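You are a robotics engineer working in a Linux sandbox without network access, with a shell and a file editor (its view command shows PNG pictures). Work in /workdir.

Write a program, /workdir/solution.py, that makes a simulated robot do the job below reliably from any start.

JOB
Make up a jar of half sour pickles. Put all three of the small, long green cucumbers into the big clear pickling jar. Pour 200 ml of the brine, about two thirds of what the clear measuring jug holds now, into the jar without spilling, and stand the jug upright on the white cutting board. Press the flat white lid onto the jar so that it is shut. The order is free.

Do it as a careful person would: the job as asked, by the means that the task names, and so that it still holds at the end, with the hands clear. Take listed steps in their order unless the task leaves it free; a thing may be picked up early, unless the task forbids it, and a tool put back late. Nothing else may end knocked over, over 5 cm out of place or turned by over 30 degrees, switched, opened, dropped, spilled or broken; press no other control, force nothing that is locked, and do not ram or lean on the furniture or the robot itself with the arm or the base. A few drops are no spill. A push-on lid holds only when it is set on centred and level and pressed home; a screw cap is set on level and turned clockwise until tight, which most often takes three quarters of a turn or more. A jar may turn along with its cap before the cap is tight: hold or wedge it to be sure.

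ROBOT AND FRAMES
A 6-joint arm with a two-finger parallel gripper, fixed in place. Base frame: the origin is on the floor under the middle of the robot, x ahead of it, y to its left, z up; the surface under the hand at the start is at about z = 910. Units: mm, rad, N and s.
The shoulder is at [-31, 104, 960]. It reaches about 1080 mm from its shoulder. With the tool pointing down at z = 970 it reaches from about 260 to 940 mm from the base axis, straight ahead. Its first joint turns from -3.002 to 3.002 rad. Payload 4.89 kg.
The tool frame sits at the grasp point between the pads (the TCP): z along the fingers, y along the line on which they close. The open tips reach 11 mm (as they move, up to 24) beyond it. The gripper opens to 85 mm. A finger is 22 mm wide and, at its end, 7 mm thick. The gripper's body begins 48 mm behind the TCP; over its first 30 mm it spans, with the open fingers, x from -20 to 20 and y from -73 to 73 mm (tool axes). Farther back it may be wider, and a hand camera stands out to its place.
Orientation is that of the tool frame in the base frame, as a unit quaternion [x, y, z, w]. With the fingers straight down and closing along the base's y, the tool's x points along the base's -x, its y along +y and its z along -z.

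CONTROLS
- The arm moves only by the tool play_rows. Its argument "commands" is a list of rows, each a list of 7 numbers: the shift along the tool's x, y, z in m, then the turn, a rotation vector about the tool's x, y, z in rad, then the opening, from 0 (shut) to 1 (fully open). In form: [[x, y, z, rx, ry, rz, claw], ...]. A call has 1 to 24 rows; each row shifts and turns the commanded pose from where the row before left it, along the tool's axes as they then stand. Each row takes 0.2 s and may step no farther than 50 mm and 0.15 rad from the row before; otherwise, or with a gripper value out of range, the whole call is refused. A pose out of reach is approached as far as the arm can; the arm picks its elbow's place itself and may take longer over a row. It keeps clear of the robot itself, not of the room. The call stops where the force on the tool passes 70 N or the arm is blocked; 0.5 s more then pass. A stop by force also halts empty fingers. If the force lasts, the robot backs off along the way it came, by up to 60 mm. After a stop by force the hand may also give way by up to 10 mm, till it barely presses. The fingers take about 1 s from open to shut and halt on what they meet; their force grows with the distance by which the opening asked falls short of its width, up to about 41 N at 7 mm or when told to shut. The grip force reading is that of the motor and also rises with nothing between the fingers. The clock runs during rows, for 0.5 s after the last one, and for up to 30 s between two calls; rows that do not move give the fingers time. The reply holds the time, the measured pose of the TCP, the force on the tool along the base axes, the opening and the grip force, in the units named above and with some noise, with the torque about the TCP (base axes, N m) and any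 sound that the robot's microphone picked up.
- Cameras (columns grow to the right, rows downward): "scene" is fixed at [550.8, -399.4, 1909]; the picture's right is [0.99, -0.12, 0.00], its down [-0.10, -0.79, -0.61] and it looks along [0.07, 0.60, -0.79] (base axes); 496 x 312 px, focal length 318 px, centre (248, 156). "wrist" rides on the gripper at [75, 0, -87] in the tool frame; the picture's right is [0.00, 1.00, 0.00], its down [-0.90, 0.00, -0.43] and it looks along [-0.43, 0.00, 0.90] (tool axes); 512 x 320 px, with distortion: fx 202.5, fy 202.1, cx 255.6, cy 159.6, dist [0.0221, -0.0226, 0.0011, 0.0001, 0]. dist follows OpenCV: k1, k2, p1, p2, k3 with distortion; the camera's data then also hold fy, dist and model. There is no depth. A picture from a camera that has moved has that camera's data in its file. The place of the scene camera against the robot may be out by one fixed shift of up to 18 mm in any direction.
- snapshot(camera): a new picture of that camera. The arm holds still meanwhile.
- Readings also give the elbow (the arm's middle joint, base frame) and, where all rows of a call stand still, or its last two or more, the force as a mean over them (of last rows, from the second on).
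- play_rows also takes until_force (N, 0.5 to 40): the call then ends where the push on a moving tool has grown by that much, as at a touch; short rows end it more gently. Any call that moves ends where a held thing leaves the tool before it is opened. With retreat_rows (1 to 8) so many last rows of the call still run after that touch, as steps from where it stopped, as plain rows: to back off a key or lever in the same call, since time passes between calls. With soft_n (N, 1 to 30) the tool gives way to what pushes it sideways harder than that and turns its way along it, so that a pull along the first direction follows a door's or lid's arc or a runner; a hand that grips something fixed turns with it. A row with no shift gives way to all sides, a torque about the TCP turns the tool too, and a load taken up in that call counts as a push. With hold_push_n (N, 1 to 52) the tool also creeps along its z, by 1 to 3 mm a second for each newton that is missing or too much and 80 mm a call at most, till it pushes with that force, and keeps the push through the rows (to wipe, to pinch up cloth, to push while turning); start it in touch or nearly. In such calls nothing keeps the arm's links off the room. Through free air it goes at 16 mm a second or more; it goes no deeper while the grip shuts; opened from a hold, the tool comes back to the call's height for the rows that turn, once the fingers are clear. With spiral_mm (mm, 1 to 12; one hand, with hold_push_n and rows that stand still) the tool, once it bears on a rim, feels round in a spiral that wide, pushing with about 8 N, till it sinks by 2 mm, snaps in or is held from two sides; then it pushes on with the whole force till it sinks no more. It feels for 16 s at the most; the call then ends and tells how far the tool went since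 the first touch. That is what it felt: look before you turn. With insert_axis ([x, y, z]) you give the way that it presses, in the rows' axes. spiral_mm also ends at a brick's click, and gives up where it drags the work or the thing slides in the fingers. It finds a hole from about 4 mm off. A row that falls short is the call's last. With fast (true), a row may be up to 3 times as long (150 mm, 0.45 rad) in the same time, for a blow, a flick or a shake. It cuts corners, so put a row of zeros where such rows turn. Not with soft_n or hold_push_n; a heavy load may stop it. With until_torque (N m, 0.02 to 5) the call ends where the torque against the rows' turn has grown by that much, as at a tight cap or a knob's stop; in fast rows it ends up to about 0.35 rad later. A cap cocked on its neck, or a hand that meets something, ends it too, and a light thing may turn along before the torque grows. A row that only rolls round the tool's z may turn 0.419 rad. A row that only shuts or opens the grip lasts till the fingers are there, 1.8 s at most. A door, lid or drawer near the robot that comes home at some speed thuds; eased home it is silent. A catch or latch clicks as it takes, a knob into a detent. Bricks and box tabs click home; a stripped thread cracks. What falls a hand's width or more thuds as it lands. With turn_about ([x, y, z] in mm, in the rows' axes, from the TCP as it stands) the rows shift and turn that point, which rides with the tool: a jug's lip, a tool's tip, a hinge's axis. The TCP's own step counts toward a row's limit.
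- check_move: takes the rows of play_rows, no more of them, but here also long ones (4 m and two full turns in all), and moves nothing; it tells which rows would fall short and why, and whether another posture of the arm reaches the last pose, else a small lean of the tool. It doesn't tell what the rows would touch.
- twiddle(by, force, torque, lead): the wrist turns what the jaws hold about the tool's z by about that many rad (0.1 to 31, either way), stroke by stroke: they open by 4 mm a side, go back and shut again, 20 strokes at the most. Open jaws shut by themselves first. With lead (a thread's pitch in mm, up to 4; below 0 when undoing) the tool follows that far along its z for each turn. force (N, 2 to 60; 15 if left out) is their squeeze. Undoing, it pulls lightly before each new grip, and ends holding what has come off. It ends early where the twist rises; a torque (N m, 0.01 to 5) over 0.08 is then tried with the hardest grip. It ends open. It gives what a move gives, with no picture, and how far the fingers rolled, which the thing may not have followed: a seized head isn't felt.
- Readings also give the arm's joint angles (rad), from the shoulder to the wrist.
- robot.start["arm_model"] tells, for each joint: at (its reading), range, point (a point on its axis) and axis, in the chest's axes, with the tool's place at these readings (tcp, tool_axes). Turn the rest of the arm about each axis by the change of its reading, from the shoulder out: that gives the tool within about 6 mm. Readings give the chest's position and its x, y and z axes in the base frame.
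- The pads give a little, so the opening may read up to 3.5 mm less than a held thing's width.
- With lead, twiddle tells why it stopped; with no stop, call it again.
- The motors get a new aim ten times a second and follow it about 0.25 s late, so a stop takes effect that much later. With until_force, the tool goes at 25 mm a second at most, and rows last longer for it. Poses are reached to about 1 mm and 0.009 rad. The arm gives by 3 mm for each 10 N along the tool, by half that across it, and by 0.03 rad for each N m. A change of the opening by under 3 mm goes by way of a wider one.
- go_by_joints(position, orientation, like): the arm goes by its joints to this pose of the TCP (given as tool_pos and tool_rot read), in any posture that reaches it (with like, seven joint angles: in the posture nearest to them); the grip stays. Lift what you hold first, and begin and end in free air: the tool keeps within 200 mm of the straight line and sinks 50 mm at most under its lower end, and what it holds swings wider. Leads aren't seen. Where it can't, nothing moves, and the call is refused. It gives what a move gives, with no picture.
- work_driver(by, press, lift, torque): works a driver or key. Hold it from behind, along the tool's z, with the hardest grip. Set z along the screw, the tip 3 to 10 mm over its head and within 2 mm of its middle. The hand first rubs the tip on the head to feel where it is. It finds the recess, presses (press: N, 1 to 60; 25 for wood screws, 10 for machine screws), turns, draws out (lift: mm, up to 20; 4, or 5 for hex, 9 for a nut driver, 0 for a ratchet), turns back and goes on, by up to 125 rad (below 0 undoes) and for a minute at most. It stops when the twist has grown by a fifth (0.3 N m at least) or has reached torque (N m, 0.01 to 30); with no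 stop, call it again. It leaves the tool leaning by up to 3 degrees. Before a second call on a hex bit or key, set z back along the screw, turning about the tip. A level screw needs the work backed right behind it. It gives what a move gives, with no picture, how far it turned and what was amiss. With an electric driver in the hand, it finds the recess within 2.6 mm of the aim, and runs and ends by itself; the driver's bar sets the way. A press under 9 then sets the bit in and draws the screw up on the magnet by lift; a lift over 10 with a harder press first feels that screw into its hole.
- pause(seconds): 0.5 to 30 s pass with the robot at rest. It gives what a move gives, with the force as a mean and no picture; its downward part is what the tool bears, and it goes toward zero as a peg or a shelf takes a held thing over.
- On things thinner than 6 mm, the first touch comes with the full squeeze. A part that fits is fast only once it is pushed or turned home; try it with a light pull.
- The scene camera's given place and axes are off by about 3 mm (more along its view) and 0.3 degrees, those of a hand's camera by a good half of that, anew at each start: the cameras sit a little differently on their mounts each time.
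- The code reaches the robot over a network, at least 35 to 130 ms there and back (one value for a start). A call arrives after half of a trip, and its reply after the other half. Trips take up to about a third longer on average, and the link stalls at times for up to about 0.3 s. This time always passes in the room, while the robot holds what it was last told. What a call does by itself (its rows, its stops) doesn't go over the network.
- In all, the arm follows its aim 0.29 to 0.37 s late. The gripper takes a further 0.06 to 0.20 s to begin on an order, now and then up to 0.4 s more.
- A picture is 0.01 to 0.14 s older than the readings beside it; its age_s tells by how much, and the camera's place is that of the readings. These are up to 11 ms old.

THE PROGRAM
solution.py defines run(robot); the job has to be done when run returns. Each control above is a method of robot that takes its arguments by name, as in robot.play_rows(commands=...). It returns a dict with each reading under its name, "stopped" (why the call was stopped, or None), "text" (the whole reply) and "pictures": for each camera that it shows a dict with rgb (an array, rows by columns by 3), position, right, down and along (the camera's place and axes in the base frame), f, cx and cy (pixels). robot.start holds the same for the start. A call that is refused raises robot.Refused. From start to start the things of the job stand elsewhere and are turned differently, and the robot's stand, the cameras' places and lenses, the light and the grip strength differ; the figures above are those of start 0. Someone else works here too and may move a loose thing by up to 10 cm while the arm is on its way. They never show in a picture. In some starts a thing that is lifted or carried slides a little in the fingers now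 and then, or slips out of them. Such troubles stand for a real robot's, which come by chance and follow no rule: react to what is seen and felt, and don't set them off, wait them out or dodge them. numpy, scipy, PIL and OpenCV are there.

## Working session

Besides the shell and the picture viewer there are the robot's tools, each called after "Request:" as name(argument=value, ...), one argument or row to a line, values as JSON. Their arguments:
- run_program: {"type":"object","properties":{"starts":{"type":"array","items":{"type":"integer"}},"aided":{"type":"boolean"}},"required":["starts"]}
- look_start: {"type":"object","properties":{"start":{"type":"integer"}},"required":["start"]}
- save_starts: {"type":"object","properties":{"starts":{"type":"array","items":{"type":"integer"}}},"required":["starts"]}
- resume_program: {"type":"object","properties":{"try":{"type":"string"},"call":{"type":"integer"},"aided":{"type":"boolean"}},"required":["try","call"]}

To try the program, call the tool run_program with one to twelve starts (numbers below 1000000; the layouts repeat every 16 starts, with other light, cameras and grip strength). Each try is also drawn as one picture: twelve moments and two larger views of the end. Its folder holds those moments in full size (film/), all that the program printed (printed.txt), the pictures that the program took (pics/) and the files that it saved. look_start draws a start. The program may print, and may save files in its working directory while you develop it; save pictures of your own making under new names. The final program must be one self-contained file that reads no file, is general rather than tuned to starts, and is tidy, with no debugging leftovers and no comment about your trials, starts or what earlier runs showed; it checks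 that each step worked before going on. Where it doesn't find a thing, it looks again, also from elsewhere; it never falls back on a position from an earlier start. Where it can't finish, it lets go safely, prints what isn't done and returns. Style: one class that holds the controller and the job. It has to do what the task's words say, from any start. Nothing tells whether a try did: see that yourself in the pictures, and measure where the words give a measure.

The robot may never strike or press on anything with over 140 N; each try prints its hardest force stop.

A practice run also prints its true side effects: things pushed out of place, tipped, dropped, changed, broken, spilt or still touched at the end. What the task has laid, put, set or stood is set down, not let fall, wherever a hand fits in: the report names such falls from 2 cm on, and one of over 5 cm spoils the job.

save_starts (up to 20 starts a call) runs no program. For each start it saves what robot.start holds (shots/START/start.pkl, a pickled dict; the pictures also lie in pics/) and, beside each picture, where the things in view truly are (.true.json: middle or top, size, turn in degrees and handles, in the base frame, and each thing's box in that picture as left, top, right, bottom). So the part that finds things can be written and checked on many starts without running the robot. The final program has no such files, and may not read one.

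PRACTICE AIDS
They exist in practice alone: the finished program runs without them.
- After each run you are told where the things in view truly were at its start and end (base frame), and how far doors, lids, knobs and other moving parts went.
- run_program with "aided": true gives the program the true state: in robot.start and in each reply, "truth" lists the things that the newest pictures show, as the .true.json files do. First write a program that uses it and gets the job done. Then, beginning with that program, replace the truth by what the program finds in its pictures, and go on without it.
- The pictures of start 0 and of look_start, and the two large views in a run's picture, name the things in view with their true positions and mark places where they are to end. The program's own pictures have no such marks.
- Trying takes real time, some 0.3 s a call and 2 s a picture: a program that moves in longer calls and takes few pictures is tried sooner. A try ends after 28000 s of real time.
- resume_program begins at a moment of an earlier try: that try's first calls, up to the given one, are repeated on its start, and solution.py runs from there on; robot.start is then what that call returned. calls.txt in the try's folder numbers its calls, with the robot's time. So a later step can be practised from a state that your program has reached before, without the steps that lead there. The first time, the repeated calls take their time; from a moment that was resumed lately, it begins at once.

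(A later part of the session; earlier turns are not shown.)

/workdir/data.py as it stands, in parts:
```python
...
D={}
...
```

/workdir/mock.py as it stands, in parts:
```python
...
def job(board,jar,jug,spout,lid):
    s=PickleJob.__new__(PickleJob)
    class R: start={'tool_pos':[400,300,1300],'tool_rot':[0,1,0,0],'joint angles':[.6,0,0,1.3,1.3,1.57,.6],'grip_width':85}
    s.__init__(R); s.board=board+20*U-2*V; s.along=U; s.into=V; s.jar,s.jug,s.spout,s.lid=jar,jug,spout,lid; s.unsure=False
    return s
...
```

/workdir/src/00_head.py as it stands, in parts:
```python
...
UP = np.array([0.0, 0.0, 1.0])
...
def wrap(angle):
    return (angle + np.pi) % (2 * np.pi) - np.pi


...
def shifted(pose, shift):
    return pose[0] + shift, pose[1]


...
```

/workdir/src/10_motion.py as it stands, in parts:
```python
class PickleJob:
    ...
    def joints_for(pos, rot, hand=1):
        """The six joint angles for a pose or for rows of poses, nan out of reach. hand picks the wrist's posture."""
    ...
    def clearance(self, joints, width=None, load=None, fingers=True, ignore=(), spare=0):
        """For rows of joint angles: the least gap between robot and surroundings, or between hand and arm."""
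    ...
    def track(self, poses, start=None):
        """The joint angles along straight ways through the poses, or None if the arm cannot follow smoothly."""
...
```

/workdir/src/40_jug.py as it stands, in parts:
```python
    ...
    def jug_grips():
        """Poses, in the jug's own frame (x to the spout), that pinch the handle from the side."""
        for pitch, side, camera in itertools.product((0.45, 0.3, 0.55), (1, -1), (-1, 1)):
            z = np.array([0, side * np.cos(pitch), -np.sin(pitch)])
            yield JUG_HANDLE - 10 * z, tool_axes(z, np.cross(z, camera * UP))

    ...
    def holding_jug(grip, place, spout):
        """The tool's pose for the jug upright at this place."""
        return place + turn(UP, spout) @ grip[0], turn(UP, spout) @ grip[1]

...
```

```bash
cd /workdir && cat src/30_cucumbers.py src/40_jug.py
```

```text
    # ------------------------------------------------------------------ the cucumbers

    def find_cucumbers(self):
        """The cucumbers outside the jar: on the board, or else wherever one has rolled to."""
        self.set_width(OPENING)
        for along, into in ((0, 0), (-90, -40), (130, 20), (380, -30), (100, -270), (400, -280), (650, -120)):
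            point = self.spot_on_counter(along, into, BOARD_Z)
            self.cucumbers = [(middle, angle) for middle, angle in self.spot_cucumbers(self.look_at(point, 380), point, 300)
                              if apart(middle, self.jar) > LID_RADIUS and (middle - self.board) @ self.into < 215]
            if self.cucumbers:
                break
        return self.cucumbers

    def cucumber_grip(self, middle, angle):
        """The clearance and the pose for taking a cucumber, with the tool leaning along it if there is room."""
        grips = []
        for lean, end in itertools.product((0.6, 0.3, 0.0, -0.3, -0.5), (heading(angle), -heading(angle))):
            z = end * np.sin(lean) - UP * np.cos(lean)
            grip = middle - 14 * z, tool_axes(z, np.cross(z, end))
            room = self.room_along([shifted(grip, -80 * z), grip, shifted(grip, 70 * UP)], width=50)
            grips.append((min(room, 8) + 4 * lean - 0.1 * np.abs(self.joints_for(*grip) - self.joints).max(), room, grip))
        return max(grips, key=lambda grip: np.nan_to_num(grip[0], nan=-np.inf))[1:]

    def fetch_cucumber(self):
        """Takes the cucumber that lies most freely, squeezing no harder than it bears."""
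        lying, choices = self.cucumbers, []
        for k, cucumber in enumerate(lying):
            self.cucumbers = lying[:k] + lying[k + 1:]
            choices.append((*self.cucumber_grip(*cucumber), cucumber, self.cucumbers))
        room, grip, (middle, angle), self.cucumbers = max(choices, key=lambda choice: choice[0])
        if room < -3:
            raise RuntimeError("there is no room to take a cucumber")
        self.set_width(50)
        self.travel(self.joints_for(*shifted(grip, -80 * grip[1][:, 2])))
        seen = self.spot_cucumbers(self.picture(), middle, 20)
        if not seen:
            raise RuntimeError("the cucumber is no longer where it was")
        swing = turn(UP, wrap(2 * (seen[0][1] - angle)) / 2)
        grip = seen[0][0] + swing @ (grip[0] - middle), swing @ grip[1]
        self.move(shifted(grip, -40 * grip[1][:, 2]), exact=True)
        if self.move(grip, stride=6, touch=4) and np.linalg.norm(self.pos - grip[0]) > 6:
            raise RuntimeError("the fingers met something above the cucumber")
        asked = 37.0
        while self.reply["finger_force"] < CUCUMBER_GRIP - 2.5 or asked == 37:
            asked -= np.clip((CUCUMBER_GRIP - self.reply["finger_force"]) / 4.5, 0.8, 3.1)
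            self.set_width(asked)
            if asked < 16:
                raise RuntimeError("the fingers found no cucumber")
        length = grip[1].T @ heading(seen[0][1])
        self.take([[*(14 * UP + offset * length), CUCUMBER_RADIUS + 2] for offset in (-32, 0, 32)])
        self.shift(70 * UP, stride=15)

    def drop_pose(self):
        """The pose in the jar's mouth at which to let a cucumber go, chosen so that the camera sees the jar on the way."""
        choices = []
        for lean, side in itertools.product((0.15, 0.3, 0.45, 0.6), heading(compass(16))):
            z = -side * np.sin(lean) - UP * np.cos(lean)
            pose = self.jar + (JAR_HEIGHT - 40 + 44 * lean) * UP - 14 * z, tool_axes(z, np.cross(z, side))
            above = shifted(pose, 100 * UP)
            if self.room_along([above, pose], ignore=("jar",)) > 20:
                choices.append((abs(lean - 0.3) + 0.1 * np.linalg.norm(self.joints_for(*above) - self.joints), pose))
        if not choices:
            raise RuntimeError("the jar's mouth is out of reach")
        return min(choices, key=lambda choice: choice[0])[1]

    def drop_cucumber(self):
        """Lets the cucumber go as deep in the jar's mouth as the hand fits."""
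        for _ in range(4):
            pose, aimed_at = self.drop_pose(), self.jar
            self.travel(self.joints_for(*shifted(pose, 100 * UP)))
            if not self.sees_jar(self.picture()):
                self.find_jar()
            elif apart(self.jar, aimed_at) < 12:
                break
        else:
            raise RuntimeError("the jar is not plainly seen")
        pose = shifted(pose, self.jar - aimed_at)
        self.move(shifted(pose, 85 * UP), exact=True)
        if self.move(pose, stride=6, touch=2.5):
            self.shift(6 * UP)
        if self.pos[2] > pose[0][2] + 22 or not self.holding():
            self.move(shifted(pose, 100 * UP))
            raise RuntimeError("the cucumber did not go into the jar's mouth")
        self.release(self.width + 9)
        self.weigh(1)
        self.move(shifted(pose, 100 * UP), stride=15)
        self.inside += 1

    def put_in_cucumbers(self):
        while self.inside < CUCUMBERS and self.find_cucumbers():
            self.fetch_cucumber()
            self.drop_cucumber()
        self.cucumbers = []

    # ------------------------------------------------------------------ the jug

    @staticmethod
    def jug_grips():
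        """Poses, in the jug's own frame (x to the spout), that pinch the handle from the side."""
        for pitch, side, camera in itertools.product((0.45, 0.3, 0.55), (1, -1), (-1, 1)):
            z = np.array([0, side * np.cos(pitch), -np.sin(pitch)])
            yield JUG_HANDLE - 10 * z, tool_axes(z, np.cross(z, camera * UP))

    @staticmethod
    def jug_balls(grip):
        """Balls in the tool frame that cover the jug."""
        balls = [[0, 0, 72, 56], [56, 0, 130, 17], [-85, 0, 42, 17]]
        balls += [[*(radius * side[:2]), z, 25] for radius, z in ((29, 25), (38, 122)) for side in heading(compass(7))]
        balls = np.array(balls, float)
        return np.column_stack([(balls[:, :3] - grip[0]) @ grip[1], balls[:, 3]])

    @staticmethod
    def holding_jug(grip, place, spout):
        """The tool's pose for the jug upright at this place."""
        return place + turn(UP, spout) @ grip[0], turn(UP, spout) @ grip[1]

    def pouring(self, grip, spout, degrees):
        """The tool's pose for the jug tipped this far, its lip as close over the jar's mouth as its body allows."""
        lip = self.jar + UP * (JAR_HEIGHT + np.interp(degrees, (0, 30, 55, 65, 75), (170, 115, 50, 30, 22)))
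        lip -= heading(spout) * np.interp(degrees, (0, 30, 55, 65), (60, 45, 25, 15))
        axes = turn(UP, spout) @ turn(np.array([0, 1, 0]), np.radians(degrees))
        return lip + axes @ (grip[0] - [JUG_SPOUT, 0, JUG_HEIGHT]), axes @ grip[1]

    def pouring_side(self, grip, start, joints):
        """The spout's angle for a pour that the arm can make and get to from start, or None."""
        how = {"width": 10, "load": self.jug_balls(grip)}
        now, choices = bearing(start[1] @ grip[1][0]), []
        for spout in compass(30):
            poses = [self.pouring(grip, spout, degrees) for degrees in (0, 30, 55, 65, 82)]
            along = self.track(poses)
            room = -np.inf if along is None else self.clearance(along, ignore=("jar", "jug"), **how).min()
            if room > 15 and np.abs(np.sin(along[:, 4])).min() > 0.25:
                choices.append((abs(wrap(spout - now)) - min(room, 50) / 30, spout, poses[0]))
        for _, spout, pose in sorted(choices, key=lambda choice: choice[0])[:6]:
            if self.level_way(start, joints, pose, tries=25, ignore=("jug",), **how):
                return spout
        return None

    def standing_place(self, grip, start, joints):
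        """A place well within the board and the spout's angle for it, that the arm can get to from start; or None."""
        how = {"width": 28, "ignore": ("jug",)}
        now, choices = bearing(start[1] @ grip[1][0]), []
        for along, into, spout in itertools.product((-10, -70, 50), (-20, -55, 30), compass(18)):
            place = self.spot_on_counter(along, into, BOARD_Z)
            pose = self.holding_jug(grip, place, spout)
            away = shifted(pose, -90 * pose[1][:, 2])
            if self.room_along([shifted(pose, 60 * UP), pose, away], **how) > 12:
                choices.append((abs(wrap(spout - now)) + apart(place, self.board) / 60, place, spout, pose))
        for _, place, spout, pose in sorted(choices, key=lambda choice: choice[0])[:10]:
            if self.level_way(start, joints, shifted(pose, 60 * UP), tries=15, load=self.jug_balls(grip), **how):
                return place, spout
        return None

    def workable_grip(self, place, spout):
        """A grip by which the jug can be taken from this place, poured and stood on the board; or None."""
        choices = []
        for rank, grip in enumerate(self.jug_grips()):
            pose = self.holding_jug(grip, place, spout)
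            lifted = shifted(pose, 45 * UP)
            room = self.room_along([shifted(pose, -80 * pose[1][:, 2]), pose, lifted], width=28, ignore=("jug",))
            if room > 10:
                choices.append((rank // 4 * 15 - min(room, 40), grip, lifted))
        for _, grip, start in sorted(choices, key=lambda choice: choice[0]):
            side = self.pouring_side(grip, start, self.joints_for(*start))
            if side is not None:
                upright = self.pouring(grip, side, 0)
                if self.standing_place(grip, upright, self.joints_for(*upright)):
                    return grip
        return None

    def fetch_jug(self):
        """Takes the jug by its handle and lifts it. Returns the grip."""
        self.set_width(OPENING)
        self.find_jug()
        grip = self.workable_grip(self.jug, self.spout)
        if grip is None:
            raise RuntimeError("the jug's handle cannot be taken")
        pose = self.holding_jug(grip, self.jug, self.spout)
        before = shifted(pose, -80 * pose[1][:, 2])
        self.set_width(28)
        self.travel(self.joints_for(*before))
        self.picture()
        self.move(shifted(pose, -45 * pose[1][:, 2]), exact=True)
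        if self.move(pose, stride=4, touch=2) and np.linalg.norm(self.pos - pose[0]) > 7:
            raise RuntimeError("the fingers met something before the jug's handle")
        self.set_width(0)
        if not 7 < self.width < 16:
            raise RuntimeError("the fingers found no handle")
        self.take(self.jug_balls(grip))
        self.shift(45 * UP, stride=6)
        self.lifted_from, self.jug = self.jug, None
        return grip

    def glance_at_jar(self, grip):
        """Makes sure where the jar is, by a look with the jug in the hand and only slightly tipped."""
        rim, choices = self.jar + JAR_HEIGHT * UP, []
        for side, aside, nod, lean in itertools.product(compass(18), (-0.4, 0, 0.4), (0, 0.25), (0.75, 0.9)):
            eye = rim + 300 * (UP * np.cos(lean) - heading(side) * np.sin(lean))
            rot = turn(UP, side + aside - bearing(grip[1][:, 2])) @ grip[1]
            rot = turn(heading(side + aside + np.pi / 2), nod) @ rot
            sight = (rim - eye) @ rot @ turn(np.array([0, 1, 0]), -CAMERA_LEAN)
            pose = eye - rot @ CAMERA_AT, rot
            joints = self.joints_for(*pose)
            if -0.05 < sight[0] / sight[2] < 0.5 and np.isfinite(joints).all() and self.clearance(joints)[0] > 25:
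                choices.append((np.linalg.norm(joints - self.joints) + 3 * nod + lean, pose))
        for _, pose in sorted(choices, key=lambda choice: choice[0])[:8]:
            if self.level_way(self.pose, self.joints, pose, tries=25):
                self.carry(pose)
                if self.sees_jar(self.picture()):
                    return
        raise RuntimeError("the jar is not plainly seen")

    def pour(self, grip):
        """Tips the jug over the jar little by little, till it is lighter by the brine that is wanted."""
        if self.full_weight is None:
            self.full_weight = self.weigh(30)
        self.glance_at_jar(grip)
        spout = self.pouring_side(grip, self.pose, self.joints)
        if spout is None:
            raise RuntimeError("there is no room to pour")
        self.carry(self.pouring(grip, spout, 0))
        degrees = 54.0
        try:
            self.follow([self.pouring(grip, spout, step) for step in (30, degrees)], stride=10, swing=0.04)
            while self.poured < BRINE_ML - 6:
                degrees += np.clip(0.75 * (BRINE_ML - self.poured) / ML_PER_DEGREE, 0.5, 4)
                if degrees > 88 or not self.holding():
                    raise RuntimeError("the brine does not run")
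                self.move(self.pouring(grip, spout, degrees), swing=0.006)
                self.weigh(1.5)
                seconds = 3 if self.poured < 70 else 8 if self.poured < 125 else 20
                self.poured = (self.full_weight - self.weigh(seconds)) / NEWTON_PER_ML
        finally:
            self.follow([self.pouring(grip, spout, step) for step in (55, 30, 0) if step < degrees], stride=10, swing=0.04)

    def stand_jug(self, grip):
        """Sets the jug down on the board, and looks whether it stands there."""
        found = self.standing_place(grip, self.pose, self.joints)
        if found is None:
            raise RuntimeError("there is no way to the board with the jug")
        pose = self.holding_jug(grip, *found)
        self.carry(shifted(pose, 60 * UP))
        self.move(shifted(pose, 35 * UP), stride=10)
        self.move(shifted(pose, -6 * UP), stride=2, touch=5)
        self.release(28)
        self.jug, self.spout = found
        self.shift(-90 * self.rot[:, 2], stride=8)
        self.set_width(OPENING)
        self.find_jug()
        if apart(self.jug, found[0]) > 30:
            raise RuntimeError("the jug does not stand where it was set down")

    def pour_and_stand_jug(self):
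        grip = self.fetch_jug()
        if self.poured < BRINE_ML - 10:
            self.pour(grip)
        self.stand_jug(grip)
```

```bash
cd /workdir && cat src/50_lid.py src/60_job.py dev_base.py full.py mock.py mk.sh
```

```text
    # ------------------------------------------------------------------ the lid

    def find_edge(self):
        """The point of the counter's front edge before the lid."""
        pictures = []
        for _ in range(3):
            near = self.spot_on_counter((self.lid - self.board) @ self.along, FRONT + 40)
            pictures.append(self.look_at(near, 260, pictures))
            edge, plain = self.spot_edge(pictures[-1], near)
            if plain > 0.35:
                return edge
        raise RuntimeError("the counter's edge is not to be seen")

    def slide_lid(self, edge):
        """Pushes the lid with both fingers till it juts out over the counter's edge."""
        choices = []
        for slant, side in itertools.product((0, -0.3, 0.3, -0.6, 0.6), (1, -1)):
            way = turn(UP, slant) @ -self.into
            goal = self.lid + way * ((self.lid - edge) @ self.into - 15) / np.cos(slant)
            rot = tool_axes(-UP, side * np.cross(UP, way))
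            behind = self.lid - 80 * way + 19 * UP, rot
            poses = [shifted(behind, 70 * UP), behind, (goal - 62.8 * way + 19 * UP, rot)]
            swept = self.gaps(np.linspace(self.lid, goal, 12) + 65 * UP, LID_RADIUS, ignore=("lid",)).min()
            if swept > 0 and self.room_along(poses, width=70, ignore=("lid",)) > 2:
                choices.append((abs(slant) + 0.05 * np.linalg.norm(self.joints_for(*poses[0]) - self.joints), way, poses))
        if not choices:
            raise RuntimeError("there is no room to push the lid")
        _, way, (above, behind, end) = min(choices, key=lambda choice: choice[0])
        self.set_width(70)
        self.travel(self.joints_for(*above))
        if apart(self.spot_lid([self.picture()], self.lid, 120)[0][1], self.lid) < 6:
            self.move(shifted(behind, 25 * UP), exact=True)
            if not self.move(behind, stride=5, touch=3):
                self.move(end, stride=5, touch=6)
                self.lid = at_height(self.pos + 62.8 * way, COUNTER_Z)
            self.shift(-8 * way)
            self.shift(70 * UP)

    @staticmethod
    def lid_balls(middle):
        """Balls in the tool frame that cover a lid held between the fingers."""
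        return [[*(middle + 50 * np.array([np.cos(angle), 0, np.sin(angle)])), 14] for angle in compass(10)]

    def hooking(self, side, middle, normal, ahead, above):
        """The tool's pose for the lid leaning down to the jar's far side, its far end so much ahead and above."""
        forward = unit(np.array([0, 0, 1]) - normal * normal[2])
        lid_axes = np.column_stack([forward, np.cross(normal, forward), normal])
        rot = turn(UP, side) @ turn(np.array([0, 1, 0]), 0.22) @ lid_axes.T
        far = middle + JAR_BEAD * forward + (LID_HEIGHT / 2 - LID_PLATE + 2) * normal
        return self.jar + (JAR_HEIGHT + above) * UP + (JAR_BEAD + ahead) * heading(side) - rot @ far, rot

    def hooking_side(self, middle, normal, start, joints):
        """The angle along which the lid can be brought to the jar from start, or None."""
        how = {"width": 18, "load": np.array(self.lid_balls(middle))}
        for side in sorted(compass(30), key=lambda side: abs(wrap(side - bearing(self.jar) + 0.1))):
            poses = [self.hooking(side, middle, normal, *step) for step in ((-70, 130), (8, 25), (8, 0), (-80, 0))]
            for hand in (1, -1):
                along = self.track(poses, self.joints_for(*poses[0], hand))
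                if along is None or np.abs(np.sin(along[:, 4])).min() < 0.3:
                    continue
                if self.clearance(along, ignore=("jar", "lid"), **how).min() > 20:
                    way = self.level_way(start, joints, poses[0], tries=12, ignore=("lid",), **how)
                    if way and np.abs(self.track(way, joints)[-1] - along[0]).max() < 0.1:
                        return side
        return None

    def fetch_lid(self):
        """Pinches the lid where it juts out over the edge, and lifts it. Returns its middle and normal in the hand."""
        self.set_width(OPENING)
        self.find_lid()
        edge = self.find_edge()
        for _ in range(4):
            if (self.lid - edge) @ self.into < 21:
                break
            self.slide_lid(edge)
            self.find_lid()
        else:
            raise RuntimeError("the lid does not come to the counter's edge")
        middle = np.array([0, 0, LID_RADIUS - 1])
        for slant, up in itertools.product((0.35, 0.2, 0.0, -0.2, -0.35, 0.5), (1, -1)):
            way = turn(UP, slant) @ self.into
            rot = tool_axes(way, up * UP)
            pose = self.lid + LID_HEIGHT / 2 * UP - rot @ middle, rot
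            poses = [shifted(pose, -60 * way), pose, shifted(pose, 12 * UP), shifted(pose, 110 * UP + 50 * self.into)]
            along = self.track(poses)
            if along is not None and self.clearance(along, width=36, fingers=False, ignore=("lid",)).min() > 3:
                if self.hooking_side(middle, up * np.array([0, 1, 0]), poses[-1], along[-1]) is not None:
                    break
        else:
            raise RuntimeError("there is no room to take the lid")
        self.set_width(36)
        self.travel(along[0])
        self.move(shifted(pose, -40 * way), exact=True)
        self.picture()
        if self.move(pose, stride=5, touch=3):
            raise RuntimeError("the fingers met something before the lid")
        self.set_width(0)
        if not 9 < self.width < 15:
            raise RuntimeError("the fingers found no lid")
        self.take(self.lid_balls(middle))
        self.follow(poses[2:], stride=10)
        return middle, up * np.array([0.0, 1.0, 0.0])

    def set_lid_on(self, pinched, upward):
        """Hooks the lid's far side over the jar's rim, draws it back till it is centred, and lets it down."""
        middle, normal = pinched, upward
        for _ in range(4):
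            side, aimed_at = self.hooking_side(middle, normal, self.pose, self.joints), self.jar
            if side is None:
                raise RuntimeError("there is no way to the jar with the lid")
            self.carry(self.hooking(side, middle, normal, -70, 130), ignore=("lid",))
            picture = self.picture()
            middle, normal, _ = self.spot_held_lid(picture, pinched, upward)
            if not self.sees_jar(picture):
                raise RuntimeError("the jar is not plainly seen")
            if apart(self.jar, aimed_at) < 15:
                break
        self.move(self.hooking(side, middle, normal, 8, 40), exact=True, stride=15, swing=0.06)
        middle, normal, _ = self.spot_held_lid(self.picture(), pinched, upward)
        self.move(self.hooking(side, middle, normal, 8, 18), exact=True, stride=10)
        touched = self.move(self.hooking(side, middle, normal, 8, -12), stride=2, touch=2)
        if not touched or not self.holding():
            self.shift(50 * UP)
            raise RuntimeError("the lid did not meet the jar's rim")
        self.shift(1.5 * UP)
        self.shift(-16 * heading(side), stride=1, touch=2)
        self.release(18)
        self.lid = self.jar + (JAR_HEIGHT + LID_PLATE - LID_HEIGHT) * UP
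        self.shift(-42 * heading(side), stride=3)
        self.shift(-38 * heading(side) + 10 * UP)
        self.shift(110 * UP)

    def fingertips_at(self, point, way=None):
        """The pose of the shut fingers, as upright as the reach allows, with their tips at a point."""
        for lean, swing in itertools.product((0.0, 0.2, 0.4, 0.6), (0, -0.5, 0.5, -1, 1)):
            side = heading(bearing(point) + swing)
            z = side * np.sin(lean) - UP * np.cos(lean)
            for y in [np.cross(UP, side)] if way is None else [way, -way]:
                pose = point - SHUT_TIPS * z, tool_axes(z, y)
                if self.room_along([shifted(pose, 70 * UP), shifted(pose, -15 * UP)], width=0, ignore=("jar", "lid")) > 20:
                    return pose
        raise RuntimeError("the lid on the jar is out of reach")

    def centre_lid(self):
        """Nudges a lid that lies askew on the jar to the middle, where it drops over the rim."""
        way = unit(at_height(self.jar - self.lid, 0))
        rim = self.jar + (JAR_HEIGHT - 4) * UP
        pose = self.fingertips_at(rim - way * (LID_RADIUS + 7), way)
        outside = shifted(pose, -way * (apart(self.jar, self.lid) + 15))
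        self.set_width(0)
        self.travel(self.joints_for(*shifted(outside, 70 * UP)))
        self.move(shifted(outside, 30 * UP), exact=True)
        if not self.move(outside, stride=4, touch=2):
            self.move(shifted(pose, 2 * way), stride=1.5, touch=2.5)
            self.shift(-10 * way)
        self.shift(70 * UP)

    def press_lid(self):
        """Presses on the lid's middle. Tells whether it snapped shut or was seen to be home."""
        pose = self.fingertips_at(self.lid + LID_HEIGHT * UP)
        self.set_width(0)
        self.travel(self.joints_for(*shifted(pose, 70 * UP)))
        if apart(self.spot_lid([self.picture()], self.lid, 120)[0][1], self.lid) > 8:
            return False
        self.move(shifted(pose, 22 * UP), exact=True)
        shut = False
        if self.move(shifted(pose, -8 * UP), stride=2, touch=2):
            for force in (25, 40):
                self.note(self.robot.play_rows(commands=[[0.0] * 7] * 10, hold_push_n=force,
                                               insert_axis=(-self.rot[2]).tolist()))
                shut = "snap" in self.reply["text"]
                if shut:
                    break
        self.move(shifted(pose, 70 * UP), stride=15)
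        return shut

    def close_jar(self):
        if self.lid[2] < self.jar[2] + JAR_HEIGHT / 2:
            self.set_width(OPENING)
            self.find_jar()
            self.set_lid_on(*self.fetch_lid())
        for _ in range(5):
            self.set_width(OPENING)
            score, place = self.spot_lid([self.look_at(self.lid + LID_HEIGHT * UP, 240)], self.lid, 130)[0]
            if score < LID_SEEN:
                self.lid = at_height(self.lid, COUNTER_Z)
                raise RuntimeError("the lid is not on the jar")
            self.lid = place
            if 4 < apart(self.lid, self.jar) < 40:
                self.centre_lid()
            elif self.press_lid():
                return
        raise RuntimeError("the lid does not snap shut")

    # ------------------------------------------------------------------ the job

    def holding(self):
        return self.home is not None and self.width > 5 and self.reply["finger_force"] > 3

    def let_go(self):
        """Puts back what the hand holds, or else sets it down where it is, and draws the hand away."""
        self.weigh(1.5)
        if self.holding():
            try:
                self.carry(shifted(self.home, 45 * UP), ignore=("lid",))
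            except RuntimeError as trouble:
                print(f"Cannot put it back: {trouble}")
            self.follow([(at_height(self.pos, self.home[0][2] - 5), self.rot)], stride=4, touch=4)
        self.release(min(self.width + 18, 50))
        for away in (-70 * self.rot[:, 2], 70 * UP):
            along = self.track([self.pose, shifted(self.pose, away)], self.joints)
            if along is not None and np.diff(self.clearance(along[[0, -1]])) > 0:
                self.follow([shifted(self.pose, away)], stride=8, touch=6)
                break

    def attempt(self, step, tries):
        """Does a step; after a trouble it lets go and begins the step again. Tells whether it was done."""
        for _ in range(tries):
            try:
                step()
                return True
            except (RuntimeError, self.robot.Refused) as trouble:
                print(f"Trouble: {trouble}")
            try:
                self.let_go()
            except (RuntimeError, self.robot.Refused) as trouble:
                print(f"Trouble in letting go: {trouble}")
        return False

    def run(self):
        steps = [("finding the things", self.get_bearings, 2),
                 ("putting the cucumbers into the jar", self.put_in_cucumbers, 8),
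                 ("pouring the brine and standing the jug on the board", self.pour_and_stand_jug, 4),
                 ("pressing the lid onto the jar", self.close_jar, 5)]
        for k, (_, step, tries) in enumerate(steps):
            if not self.attempt(step, tries):
                print("Not done: " + "; ".join(name for name, _, _ in steps[k:]))
                return
        print(f"Done: {self.inside} cucumbers and {self.poured:.0f} ml of brine are in the jar, and it is shut.")


import functools, pickle
np.set_printoptions(suppress=True, precision=2, linewidth=200)
def brief(v):
    if isinstance(v,(list,tuple)): return [brief(x) for x in v][:3]
    if isinstance(v,np.ndarray): return v.round(2 if np.abs(v).max()<7 else 1).tolist() if v.size<7 else '..'
    if isinstance(v,float): return round(float(v),2)
    if isinstance(v,dict): return 'pic'
    return v
class Dev(PickleJob):
    truth=[]; depth=0; npic=0
    def note(self, reply):
        super().note(reply)
        ex=[l for l in reply['text'].split('\n') if 'heard' in l or (l.startswith('stopped') )]
        if ex: print('   '*self.depth,'*',reply['time'],brief(self.pos),reply['wrist_force'],reply['torque'],self.width,reply['finger_force'],[e[:70] for e in ex])
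        return reply
    def picture(self):
        self.note(self.robot.pause(seconds=0.6)); d=self.robot.snapshot(camera="wrist"); self.truth=d.get('truth') or []
        self.pics=getattr(self,'pics',[]); self.pics.append((dict(d['pictures']['wrist']),self.pos,self.rot,self.width,self.mount,self.truth,self.stack[-1] if self.stack else ''))
        tr={t['name'].split()[-1]:t for t in self.truth if 'centre' in t}
        print('   '*self.depth,'pic',len(self.pics)-1,' '.join(f"{n}{tr[n]['centre']}y{tr[n]['yaw']}t{tr[n]['tilt']}" for n in ('jar','jug','lid') if n in tr).replace('.0','').replace(' ',''))
        return self.develop(d['pictures']['wrist'])
Dev.stack=[]
def logged(name):
    f=getattr(PickleJob,name)
    @functools.wraps(f)
    def g(self,*a,**k):
        self.stack.append(name); self.depth+=1
        try: r=f(self,*a,**k)
        finally: self.depth-=1; self.stack.pop()
        extra={'calibrate':lambda:brief(self.mount*[1,1,1,1e3,1e3,1e3]),'set_width':lambda:(a,self.width,self.reply['finger_force']),'weigh':lambda:(a,self.reply['torque'],self.width,self.reply['finger_force'],round(self.poured))}.get(name,lambda:'')()
        print('   '*self.depth,self.reply['time'],name,brief(r) if r is not None else '',extra,flush=True); return r
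    setattr(Dev,name,g)
for n in 'calibrate spot_board spot_jar spot_jug spot_lid spot_cucumbers spot_edge spot_held_lid get_bearings fetch_cucumber drop_cucumber fetch_jug glance_at_jar pour stand_jug slide_lid fetch_lid set_lid_on centre_lid press_lid let_go weigh pouring_side standing_place hooking_side carry'.split(): logged(n)
def run(robot):
    s=Dev(robot)
    try: s.run()
    finally: pickle.dump(s.pics,open('pics.pkl','wb'))
"""Offline check of the plans on given or random layouts."""
from per import *
import sys,time
def job(board,jar,jug,spout,lid):
    s=PickleJob.__new__(PickleJob)
    class R: start={'tool_pos':[400,300,1300],'tool_rot':[0,1,0,0],'joint angles':[.6,0,0,1.3,1.3,1.57,.6],'grip_width':85}
    s.__init__(R); s.board=board+20*U-2*V; s.along=U; s.into=V; s.jar,s.jug,s.spout,s.lid=jar,jug,spout,lid; s.unsure=False
    return s
if __name__=='__main__':
  for k,d in D.items():
    t=d['t0']; s=job(t['board'],t['jar'],t['jug'],t['spout'],t['lid']); t0=time.time()
    g=s.workable_grip(s.jug,s.spout)
    print(k,None if g is None else (g[1][:,2].round(2),g[1][2,0].round(2)),round(time.time()-t0,1),end=' ')
    s.drop_pose()
    cs=[(np.array(c['centre']),np.radians(c['yaw'])) for c in t['cuc']]
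    for i,c in enumerate(cs):
        s.cucumbers=cs[:i]+cs[i+1:]; r,p=s.cucumber_grip(*c); print((round(r),float(p[1][2,0].round(2))),end=' ')
    print(flush=True)
#!/bin/bash
cat src/*.py dev_base.py "$@" > solution.py; python3 -m py_compile solution.py
```

```bash
cd /workdir && ./mk.sh full.py && cat per.py data.py && cat > t6.py <<'E'
from mock import *
for k in (17,20,22,26):
    t=D[k]['t0']; s=job(t['board'],t['jar'],t['jug'],t['spout'],t['lid'])
    uv=lambda p:((p-s.board)@U).round(),
    f=lambda p:(round((p-s.board)@U),round((p-s.board)@V))
    print(k,'board',s.board.round(),'jar',f(s.jar),'jug',f(s.jug),s.jug.round(),'handle dir rel u',round(np.degrees(wrap(s.spout+np.pi+np.pi/4))),'abs',round(np.degrees(wrap(s.spout+np.pi))),'lid',f(s.lid))
    for grip in s.jug_grips():
        pose=s.holding_jug(grip,s.jug,s.spout); poses=[shifted(pose,-80*pose[1][:,2]),pose,shifted(pose,45*UP)]
        out=[]
        for hand in (1,-1):
            j=s.joints_for(*pose,hand)
            al=s.track(poses,s.joints_for(*poses[0],hand)) if np.isfinite(j).all() else None
            out.append(None if al is None else (s.clearance(al,width=28,ignore=('jug',)).min().round(), s.clearance(j,width=28,ignore=('jug',)).round()[0],j.round(1).tolist()))
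        print('  ',pose[1][:,2].round(2),pose[1][2,0].round(2),out)
E
python3 t6.py
```

```text
import numpy as np, cv2, glob, warnings
from data import *
warnings.simplefilter('ignore')
ns={}
exec(''.join(open(f).read() for f in sorted(glob.glob('/workdir/src/*.py'))),ns)
globals().update({k:v for k,v in ns.items() if not k.startswith('__')})
J=PickleJob.__new__(PickleJob); J.width=85; J.load=np.zeros((0,4)); J.claw=1; J.mount=np.zeros(6)
def dev(p):
    y=np.array(p['right']); z=np.array(p['along'])*np.cos(CAMERA_LEAN)-np.array(p['down'])*np.sin(CAMERA_LEAN)
    J.rot=tool_axes(z,y); J.pos=p['position']-J.rot@CAMERA_AT
    return J.develop(p)
for d in D.values():
    for k in ('over','jug','jar','board','lid'): d[k]=[dev(p) for p in d[k]]
def show(a,lo,hi): return np.nan_to_num(np.clip((a-lo)/(hi-lo),0,1)*255,nan=128).astype(np.uint8)
M=pickle.load(open('/workdir/mounts.pkl','rb'))
def topc(c,P,half,res,A=np.array([1.,0,0]),B=np.array([0,1.,0])):
    a,b=np.meshgrid(np.arange(-half,half+1e-6,res),np.arange(half,-half-1e-6,-res))
    return cv2.remap(c['rgb'],*J.project(c,P+a[...,None]*A+b[...,None]*B),cv2.INTER_CUBIC)
import pickle,glob,numpy as np,cv2
D={}
for f in sorted(glob.glob('/workdir/runs/02[01]_start*/data.pkl')):
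    D[int(f.split('start')[1].split('/')[0])]=pickle.load(open(f,'rb'))
def grid(ims,cols,name,scale=1):
    ims=[cv2.resize(i,None,fx=scale,fy=scale,interpolation=cv2.INTER_CUBIC) for i in ims]
    ims=[np.dstack([i]*3) if i.ndim==2 else i for i in ims]
    while len(ims)%cols: ims.append(np.zeros_like(ims[0]))
    cv2.imwrite(name,np.vstack([np.hstack(ims[i:i+cols]) for i in range(0,len(ims),cols)])[:,:,::-1])
from geo import project, onplane, ray, U, V, Z
def top(c,P,half,res,A=np.array([1.,0,0]),B=np.array([0,1.,0])):
    a,b=np.meshgrid(np.arange(-half,half+1e-6,res),np.arange(half,-half-1e-6,-res))
    m=project(c,P+a[...,None]*A+b[...,None]*B).astype(np.float32)
    return cv2.remap(c['rgb'],m[...,0],m[...,1],cv2.INTER_CUBIC)
17 board [444. 613. 920.] jar (299, -41) jug (479, -138) [685. 177. 910.] handle dir rel u 79 abs 34 lid (540, -337)
   [ 0.5  -0.75 -0.43] -0.9 [(np.float64(-69.0), np.float64(-60.0), [0.4, 0.7, 1.4, 2.4, 2.7, 1.2]), None]
   [ 0.5  -0.75 -0.43] 0.9 [(np.float64(-60.0), np.float64(-60.0), [0.4, 0.7, 1.4, 2.4, 2.7, -1.9]), None]
   [-0.5   0.75 -0.43] -0.9 [None, None]
   [-0.5   0.75 -0.43] 0.9 [None, None]
   [ 0.53 -0.79 -0.3 ] -0.96 [(np.float64(-75.0), np.float64(-73.0), [0.5, 0.8, 1.4, 2.6, 2.8, 1.1]), None]
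   [ 0.53 -0.79 -0.3 ] 0.96 [(np.float64(-75.0), np.float64(-73.0), [0.5, 0.8, 1.4, 2.6, 2.8, -2.0]), None]
   [-0.53  0.79 -0.3 ] -0.96 [None, None]
   [-0.53  0.79 -0.3 ] 0.96 [None, None]
   [ 0.48 -0.71 -0.52] -0.85 [(np.float64(-63.0), np.float64(-50.0), [0.4, 0.7, 1.4, 2.3, 2.6, 1.3]), None]
   [ 0.48 -0.71 -0.52] 0.85 [(np.float64(-58.0), np.float64(-50.0), [0.4, 0.7, 1.4, 2.3, 2.6, -1.9]), None]
   [-0.48  0.71 -0.52] -0.85 [None, None]
   [-0.48  0.71 -0.52] 0.85 [None, None]
20 board [479. 648. 920.] jar (361, -160) jug (344, 27) [741. 424. 910.] handle dir rel u -166 abs 149 lid (539, -337)
   [ 0.46  0.77 -0.43] -0.9 [(np.float64(-43.0), np.float64(-42.0), [0.3, 0.5, 1.9, 3.4, 0.9, -0.4]), (np.float64(-43.0), np.float64(-42.0), [0.3, 0.5, 1.3, -0.3, -0.9, 2.8])]
   [ 0.46  0.77 -0.43] 0.9 [(np.float64(-43.0), np.float64(-42.0), [0.3, 0.5, 1.9, 3.4, 0.9, 2.8]), (np.float64(-43.0), np.float64(-42.0), [0.3, 0.5, 1.3, -0.3, -0.9, -0.4])]
   [-0.46 -0.77 -0.43] -0.9 [None, None]
   [-0.46 -0.77 -0.43] 0.9 [None, None]
   [ 0.49  0.82 -0.3 ] -0.96 [(np.float64(-50.0), np.float64(-44.0), [0.3, 0.6, 1.9, 3.7, 0.8, -0.3]), (np.float64(-50.0), np.float64(-44.0), [0.3, 0.5, 1.5, 0.0, -0.8, 2.9])]
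   [ 0.49  0.82 -0.3 ] 0.96 [(np.float64(-50.0), np.float64(-44.0), [0.3, 0.6, 1.9, 3.7, 0.8, 2.9]), (np.float64(-50.0), np.float64(-44.0), [0.3, 0.5, 1.5, 0.0, -0.8, -0.3])]
   [-0.49 -0.82 -0.3 ] -0.96 [None, None]
   [-0.49 -0.82 -0.3 ] 0.96 [None, None]
   [ 0.44  0.73 -0.52] -0.85 [(np.float64(-39.0), np.float64(-35.0), [0.3, 0.5, 1.8, 3.2, 1.0, -0.4]), (np.float64(-39.0), np.float64(-35.0), [0.3, 0.6, 1.2, -0.4, -1.0, 2.7])]
   [ 0.44  0.73 -0.52] 0.85 [(np.float64(-35.0), np.float64(-35.0), [0.3, 0.5, 1.8, 3.2, 1.0, 2.7]), (np.float64(-35.0), np.float64(-35.0), [0.3, 0.6, 1.2, -0.4, -1.0, -0.4])]
   [-0.44 -0.73 -0.52] -0.85 [None, None]
   [-0.44 -0.73 -0.52] 0.85 [None, None]
22 board [549. 577. 920.] jar (403, -151) jug (433, 76) [909. 325. 910.] handle dir rel u 84 abs 39 lid (540, -336)
   [ 0.57 -0.7  -0.43] -0.9 [None, None]
   [ 0.57 -0.7  -0.43] 0.9 [None, None]
   [-0.57  0.7  -0.43] -0.9 [None, None]
   [-0.57  0.7  -0.43] 0.9 [None, None]
   [ 0.6  -0.74 -0.3 ] -0.96 [None, None]
   [ 0.6  -0.74 -0.3 ] 0.96 [None, None]
   [-0.6   0.74 -0.3 ] -0.96 [None, None]
   [-0.6   0.74 -0.3 ] 0.96 [None, None]
   [ 0.54 -0.66 -0.52] -0.85 [None, None]
   [ 0.54 -0.66 -0.52] 0.85 [None, None]
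   [-0.54  0.66 -0.52] -0.85 [None, None]
   [-0.54  0.66 -0.52] 0.85 [None, None]
26 board [550. 648. 920.] jar (363, -130) jug (434, 67) [904. 389. 910.] handle dir rel u -134 abs -179 lid (540, -337)
   [-0.02  0.9  -0.43] -0.9 [(np.float64(-37.0), np.float64(-37.0), [0.0, 0.8, 1.2, 2.0, 0.5, -1.5]), None]
   [-0.02  0.9  -0.43] 0.9 [(np.float64(-37.0), np.float64(-37.0), [0.0, 0.8, 1.2, 2.0, 0.5, 1.6]), None]
   [ 0.02 -0.9  -0.43] -0.9 [None, None]
   [ 0.02 -0.9  -0.43] 0.9 [None, None]
   [-0.02  0.96 -0.3 ] -0.96 [(np.float64(-46.0), np.float64(-46.0), [0.0, 0.8, 1.2, 2.0, 0.3, -1.6]), None]
   [-0.02  0.96 -0.3 ] 0.96 [(np.float64(-46.0), np.float64(-46.0), [0.0, 0.8, 1.2, 2.0, 0.3, 1.6]), None]
   [ 0.02 -0.96 -0.3 ] -0.96 [None, None]
   [ 0.02 -0.96 -0.3 ] 0.96 [None, None]
   [-0.01  0.85 -0.52] -0.85 [(np.float64(-38.0), np.float64(-36.0), [0.1, 0.8, 1.2, 2.0, 0.6, -1.5]), None]
   [-0.01  0.85 -0.52] 0.85 [(np.float64(-38.0), np.float64(-36.0), [0.1, 0.8, 1.2, 2.0, 0.6, 1.6]), None]
   [ 0.01 -0.85 -0.52] -0.85 [None, None]
   [ 0.01 -0.85 -0.52] 0.85 [None, None]
```

Request:
run_program(
  starts=[0],
  aided=true,
)

```text
start 0: the program crashed; ended at 432 s after 184 calls; force stops 0; side effects: none; picture: runs/022_start0/film.png
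truly, at the start (base frame, mm): pickling cucumber middle [475.0, 602.0, 935.0], turned -129.0 degrees; pickling jar middle [791.0, 315.0, 1005.0], turned 65.0 degrees; pickling cucumber middle [410.0, 728.0, 934.0], turned 11.0 degrees; pickling cucumber middle [526.0, 477.0, 934.0], turned 40.0 degrees; measuring jug middle [929.0, 50.0, 982.0], turned 109.0 degrees; cutting board top [466.0, 593.0, 920.0], turned -45.0 degrees
truly, at the end (base frame, mm): pickling jar middle [791.0, 315.0, 1005.0], turned 65.0 degrees; measuring jug middle [932.0, 51.0, 982.0], turned 111.0 degrees; cutting board top [466.0, 593.0, 920.0], turned -45.0 degrees; bowl cupboard drawer middle [802.0, -11.0, 786.0], slid to 0.0 (shut 0.0, open 475.0); jar lid middle [622.0, -42.0, 916.0], turned -45.0 degrees; blender cord middle [1083.0, -94.0, 925.0]; nearly spent towel roll middle [1033.0, 366.0, 932.0], turned -37.0 degrees; wine glass middle [1178.0, 163.0, 1032.0], turned -45.0 degrees; blender speed dial middle [1230.0, 224.0, 995.0], turned to 0.0 degrees (shut 0.0, open 120.0); binder clip middle [1201.0, 303.0, 1067.0], turned 35.0 degrees; toaster lever middle [910.0, 541.0, 1020.0], slid to -0.0 (shut 0.0, open 48.0); vacuum sealer carton middle [1145.0, 418.0, 984.0], turned -45.0 degrees
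truly, parts that move: toaster lever slides from 0 (shut) to 48 (open) mm: -0 at the start, -0 to -0 on the way, -0 at the end; box flap turns from 0 (shut) to 150 (open) degrees: -0 at the start, -0 to -0 on the way, -0 at the end; cancel button slides from 0 (shut) to 2 (open) mm: -0 at the start, -0 to -0 on the way, -0 at the end; browning dial turns from 0 (shut) to 250 (open) degrees: 0 at the start, 0 to 0 on the way, 0 at the end; bowl cupboard drawer slides from 0 (shut) to 475 (open) mm: 0 at the start, 0 to 0 on the way, 0 at the end; blender speed dial turns from 0 (shut) to 120 (open) degrees: 0 at the start, 0 to 0 on the way, 0 at the end
, [887.8, 269.4, 910.0]], [0.27, [806.0, 419.0, 910.0]]] 
    283.4 glance_at_jar  
    283.4 pouring_side -1.05 
    291.0 carry  
    302.4 weigh 4.47 ((1.5,), [0.03, 0.05, 0.02], 9.6, 40.7, 0)
    305.9 weigh 4.28 ((3,), [0.03, 0.06, -0.01], 9.6, 40.5, 0)
    311.2 weigh 3.84 ((1.5,), [-0.06, 0.04, 0.01], 9.6, 40.5, 24)
    314.8 weigh 3.75 ((3,), [-0.04, 0.06, -0.02], 9.6, 40.7, 24)
    319.9 weigh 3.44 ((1.5,), [-0.01, 0.02, -0.07], 9.6, 40.9, 77)
    328.4 weigh 3.05 ((8,), [-0.02, -0.03, 0.01], 9.6, 40.7, 77)
    332.9 weigh 2.91 ((1.5,), [-0.03, 0.0, 0.01], 9.6, 41.1, 147)
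    353.4 weigh 2.69 ((20,), [-0.01, 0.01, -0.01], 9.6, 41.0, 147)
    356.7 weigh 2.56 ((1.5,), [-0.05, 0.04, -0.01], 9.6, 40.7, 183)
    377.3 weigh 2.59 ((20,), [-0.04, 0.02, 0.0], 9.6, 40.6, 183)
    380.4 weigh 2.64 ((1.5,), [-0.06, -0.01, 0.02], 9.6, 40.6, 193)
    400.9 weigh 2.48 ((20,), [-0.05, 0.02, 0.0], 9.6, 41.0, 193)
 408.6 pour  
    408.6 standing_place  
Trouble: there is no way to the board with the jug
    411.2 weigh 2.48 ((1.5,), [0.15, 0.12, 0.01], 9.6, 41.1, 204)
    422.3 carry  
    * 425.6 [894.4, 124.7, 1016.7] [0.7, 0.5, -1.8] [0.19, 0.1, -0.01] 9.6 40.5 ['stopped in row 13: the force on the tool changed by as much as was ask']
 430.3 let_go  
Traceback (most recent call last):
  File "solution.py", line 1268, in run
    try: s.run()
         ~~~~~^^
  File "solution.py", line 1227, in run
    if not self.attempt(step, tries):
           ~~~~~~~~~~~~^^^^^^^^^^^^^
  File "solution.py", line 1211, in attempt
    step()
    ~~~~^^
  File "solution.py", line 987, in pour_and_stand_jug
    grip = self.fetch_jug()
  File "solution.py", line 1260, in g
    try: r=f(self,*a,**k)
           ~^^^^^^^^^^^^^
  File "solution.py", line 907, in fetch_jug
    self.find_jug()
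    ~~~~~~~~~~~~~^^
  File "solution.py", line 709, in find_jug
    self.jug, self.spout = self.find("jug", self.spot_jug, JUG_SEEN, [self.jug], JUG_HEIGHT)
                           ~~~~~~~~~^^^^^^^^^^^^^^^^^^^^^^^^^^^^^^^^^^^^^^^^^^^^^^^^^^^^^^^^
  File "solution.py", line 695, in find
    pictures.append(self.look_at(place + height * UP, 240, pictures, lean))
                                 ~~~~~~^~~~~~~~~~~~~
TypeError: unsupported operand type(s) for +: 'NoneType' and 'float'
```

```bash
cd /workdir && cut -c1-210 runs/022_start0/printed.txt | head -120
```

```text
    pic 0 jar[791,315,1005]y65t0jug[929,50,982]y109t0
    pic 1 jar[791,315,1005]y65t0jug[929,50,982]y109t0
    pic 2 jar[791,315,1005]y65t0jug[929,50,982]y109t0
    10.6 spot_board [[479.0, 576.3, 920.0], 2.36, 0.34] 
    pic 3 jar[791,315,1005]y65t0jug[929,50,982]y109t0lid[622,-42,916]y-45t0
    pic 4 jar[791,315,1005]y65t0jug[929,50,982]y109t0
    pic 5 jar[791,315,1005]y65t0jug[929,50,982]y109t0lid[622,-42,916]y-45t0
    pic 6 jar[791,315,1005]y65t0jug[929,50,982]y109t0lid[622,-42,916]y-45t0
    pic 7 jar[791,315,1005]y65t0jug[929,50,982]y109t0lid[622,-42,916]y-45t0
    44.2 calibrate  [1.4, 0.08, -0.51, -3.44, 0.1, -1.71]
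    44.2 spot_board [[479.5, 578.3, 920.0], 2.36, 0.33] 
    44.2 spot_jar [[0.71, [790.9, 313.2, 910.0]], [0.21, [1019.4, 287.5, 910.0]], [0.11, [1008.1, 503.6, 910.0]]] 
    44.2 spot_jug [[0.27, [934.5, 35.8, 910.0], -1.23], [0.07, [834.7, 319.9, 910.0], -1.38], [0.07, [1063.4, 317.5, 910.0], -0.94]] 
    44.2 spot_lid [[0.36, [622.7, -42.9, 910.0]], [0.36, [622.7, -42.9, 910.0]], [0.1, [501.8, 403.9, 910.0]]] 
    pic 8 jar[791,315,1005]y65t0jug[1287,183,1148]y-105t0lid[1294,207,1242]y-105t0
    55.9 spot_jug [[0.61, [934.4, 35.7, 910.0], -1.25], [0.16, [1069.2, 88.9, 910.0], -1.79], [0.15, [1019.5, 49.4, 910.0], -1.46]] 
    pic 9 jar[791,315,1005]y65t0jug[929,50,982]y109t0
    59.8 spot_jar [[0.72, [791.5, 314.1, 910.0]], [0.43, [942.7, 332.6, 910.0]], [0.39, [881.2, 253.6, 910.0]]] 
 59.8 get_bearings  
 pic 10 jar[791,315,1005]y65t0jug[929,50,982]y109t0lid[630,946,1086]y136t0
 65.5 spot_cucumbers [[[527.2, 478.5, 935.0], -2.43], [[474.4, 601.0, 935.0], 0.89], [[411.8, 728.2, 935.0], -2.95]] 
    pic 11 jar[791,315,1005]y65t0jug[929,50,982]y109t0
    73.0 spot_cucumbers [[[527.3, 478.7, 935.0], -2.44]] 
    * 81.2 [529.8, 482.7, 947.0] [0.9, 0.9, -1.3] [-0.03, 0.01, -0.02] 29.9 1.3 ['stopped in row 2: the held thing left the tool; the commanded pose is ']
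Trouble: stopped in row 2: the held thing left the tool; the commanded pose is now the measured one
    83.3 weigh 0.43 ((1.5,), [0.0, 0.01, 0.01], 29.9, 1.5, 0)
 88.0 let_go  
 pic 12 jar[791,315,1005]y65t0jug[929,50,982]y109t0lid[630,946,1086]y136t0
 95.1 spot_cucumbers [[[524.4, 479.5, 935.0], -2.49], [[474.7, 601.2, 935.0], 0.9], [[411.6, 727.8, 935.0], -2.96]] 
    pic 13 jar[791,315,1005]y65t0jug[929,50,982]y109t0
    102.5 spot_cucumbers [[[523.8, 479.9, 935.0], -2.5]] 
    * 111.5 [526.9, 482.9, 948.2] [0.1, -0.7, 0.1] [0.01, 0.01, 0.0] 29.9 4.3 ['stopped in row 1: the held thing left the tool; the commanded pose is ']
 116.0 fetch_cucumber  
    pic 14 jar[791,315,1005]y65t0jug[929,50,982]y109t0
    120.6 spot_jar [[0.74, [790.2, 315.4, 910.0]], [0.29, [853.9, 390.1, 910.0]], [0.28, [825.2, 382.2, 910.0]]] 
    * 128.7 [787.4, 313.6, 1086.9] [-0.3, -0.1, -0.4] [0.0, -0.05, -0.02] 37.7 0.1 ['heard: thud']
    130.3 weigh -0.14 ((1,), [0.0, 0.01, -0.03], 37.7, 0.1, 0)
 132.3 drop_cucumber  
 pic 15 jar[791,315,1005]y65t0jug[929,50,982]y109t0lid[630,946,1086]y136t0
 140.3 spot_cucumbers [[[474.3, 600.7, 935.0], 0.89], [[411.2, 727.6, 935.0], -2.95]] 
    pic 16 jar[791,315,1005]y65t0jug[929,50,982]y109t0
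    147.5 spot_cucumbers [[[475.1, 602.0, 935.0], 0.89]] 
 159.2 fetch_cucumber  
    pic 17 jar[791,315,1005]y65t0jug[929,50,982]y109t0
    166.6 spot_jar [[0.62, [788.7, 314.5, 910.0]], [0.29, [826.2, 426.1, 910.0]], [0.25, [824.4, 386.0, 910.0]]] 
    * 173.7 [784.0, 311.1, 1087.8] [-0.8, -0.9, -0.1] [0.02, 0.0, -0.04] 38.2 0.1 ['heard: thud']
    175.2 weigh 0.06 ((1,), [-0.03, -0.03, -0.03], 38.2, 0.1, 0)
 177.3 drop_cucumber  
 pic 18 jar[791,315,1005]y65t0jug[929,50,982]y109t0lid[630,946,1086]y136t0
 185.0 spot_cucumbers [[[411.9, 727.7, 935.0], -2.96]] 
    pic 19 jar[791,315,1005]y65t0jug[929,50,982]y109t0lid[630,946,1086]y136t0
    189.7 spot_cucumbers [[[411.0, 727.2, 935.0], -2.95]] 
 203.1 fetch_cucumber  
    pic 20 jar[791,315,1005]y65t0jug[929,50,982]y109t0
    209.0 spot_jar [[0.76, [791.6, 312.6, 910.0]], [0.35, [863.1, 234.3, 910.0]], [0.32, [663.7, 335.3, 910.0]]] 
    218.7 weigh -0.29 ((1,), [0.04, -0.03, -0.01], 35.5, 0.0, 0)
 220.7 drop_cucumber  
    pic 21 jar[791,315,1005]y65t0jug[1287,183,1148]y-105t0lid[1294,207,1242]y-105t0
    225.6 spot_jug [[0.61, [934.1, 35.8, 910.0], -1.24], [0.17, [1071.1, 81.6, 910.0], -1.8], [0.16, [1021.8, 41.8, 910.0], -1.47]] 
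    225.6 pouring_side -1.05 
    225.6 standing_place [[458.3, 571.0, 920.0], -1.05] 
    pic 22 jar[791,315,1005]y65t0jug[929,50,982]y109t0lid[622,-42,916]y-45t0
    * 241.5 [893.6, 124.8, 1014.1] [0.0, 0.7, 0.4] [0.0, 0.0, 0.0] 27.8 0.0 ['stopped in row 12: the force on the tool changed by as much as was ask']
 245.2 fetch_jug [[-96.0, -9.0, 104.3], '..'] 
    275.7 weigh 4.52 ((30,), [0.35, 0.19, 0.01], 10.2, 40.8, 0)
       282.3 carry  
       pic 23 jar[791,315,1005]y65t0jug[746,119,1250]y107t14lid[622,-42,916]y-45t0
       283.4 spot_jar [[0.86, [791.1, 311.7, 910.0]], [0.39, [887.8, 269.4, 910.0]], [0.27, [806.0, 419.0, 910.0]]] 
    283.4 glance_at_jar  
    283.4 pouring_side -1.05 
    291.0 carry  
    302.4 weigh 4.47 ((1.5,), [0.03, 0.05, 0.02], 9.6, 40.7, 0)
    305.9 weigh 4.28 ((3,), [0.03, 0.06, -0.01], 9.6, 40.5, 0)
    311.2 weigh 3.84 ((1.5,), [-0.06, 0.04, 0.01], 9.6, 40.5, 24)
    314.8 weigh 3.75 ((3,), [-0.04, 0.06, -0.02], 9.6, 40.7, 24)
    319.9 weigh 3.44 ((1.5,), [-0.01, 0.02, -0.07], 9.6, 40.9, 77)
    328.4 weigh 3.05 ((8,), [-0.02, -0.03, 0.01], 9.6, 40.7, 77)
    332.9 weigh 2.91 ((1.5,), [-0.03, 0.0, 0.01], 9.6, 41.1, 147)
    353.4 weigh 2.69 ((20,), [-0.01, 0.01, -0.01], 9.6, 41.0, 147)
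    356.7 weigh 2.56 ((1.5,), [-0.05, 0.04, -0.01], 9.6, 40.7, 183)
    377.3 weigh 2.59 ((20,), [-0.04, 0.02, 0.0], 9.6, 40.6, 183)
    380.4 weigh 2.64 ((1.5,), [-0.06, -0.01, 0.02], 9.6, 40.6, 193)
    400.9 weigh 2.48 ((20,), [-0.05, 0.02, 0.0], 9.6, 41.0, 193)
 408.6 pour  
    408.6 standing_place  
Trouble: there is no way to the board with the jug
    411.2 weigh 2.48 ((1.5,), [0.15, 0.12, 0.01], 9.6, 41.1, 204)
    422.3 carry  
    * 425.6 [894.4, 124.7, 1016.7] [0.7, 0.5, -1.8] [0.19, 0.1, -0.01] 9.6 40.5 ['stopped in row 13: the force on the tool changed by as much as was ask']
 430.3 let_go  
Traceback (most recent call last):
  File "solution.py", line 1268, in run
    try: s.run()
         ~~~~~^^
  File "solution.py", line 1227, in run
    if not self.attempt(step, tries):
           ~~~~~~~~~~~~^^^^^^^^^^^^^
  File "solution.py", line 1211, in attempt
    step()
    ~~~~^^
  File "solution.py", line 987, in pour_and_stand_jug
    grip = self.fetch_jug()
  File "solution.py", line 1260, in g
    try: r=f(self,*a,**k)
           ~^^^^^^^^^^^^^
  File "solution.py", line 907, in fetch_jug
    self.find_jug()
    ~~~~~~~~~~~~~^^
  File "solution.py", line 709, in find_jug
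    self.jug, self.spout = self.find("jug", self.spot_jug, JUG_SEEN, [self.jug], JUG_HEIGHT)
                           ~~~~~~~~~^^^^^^^^^^^^^^^^^^^^^^^^^^^^^^^^^^^^^^^^^^^^^^^^^^^^^^^^
  File "solution.py", line 695, in find
    pictures.append(self.look_at(place + height * UP, 240, pictures, lean))
                                 ~~~~~~^~~~~~~~~~~~~
TypeError: unsupported operand type(s) for +: 'NoneType' and 'float'
```

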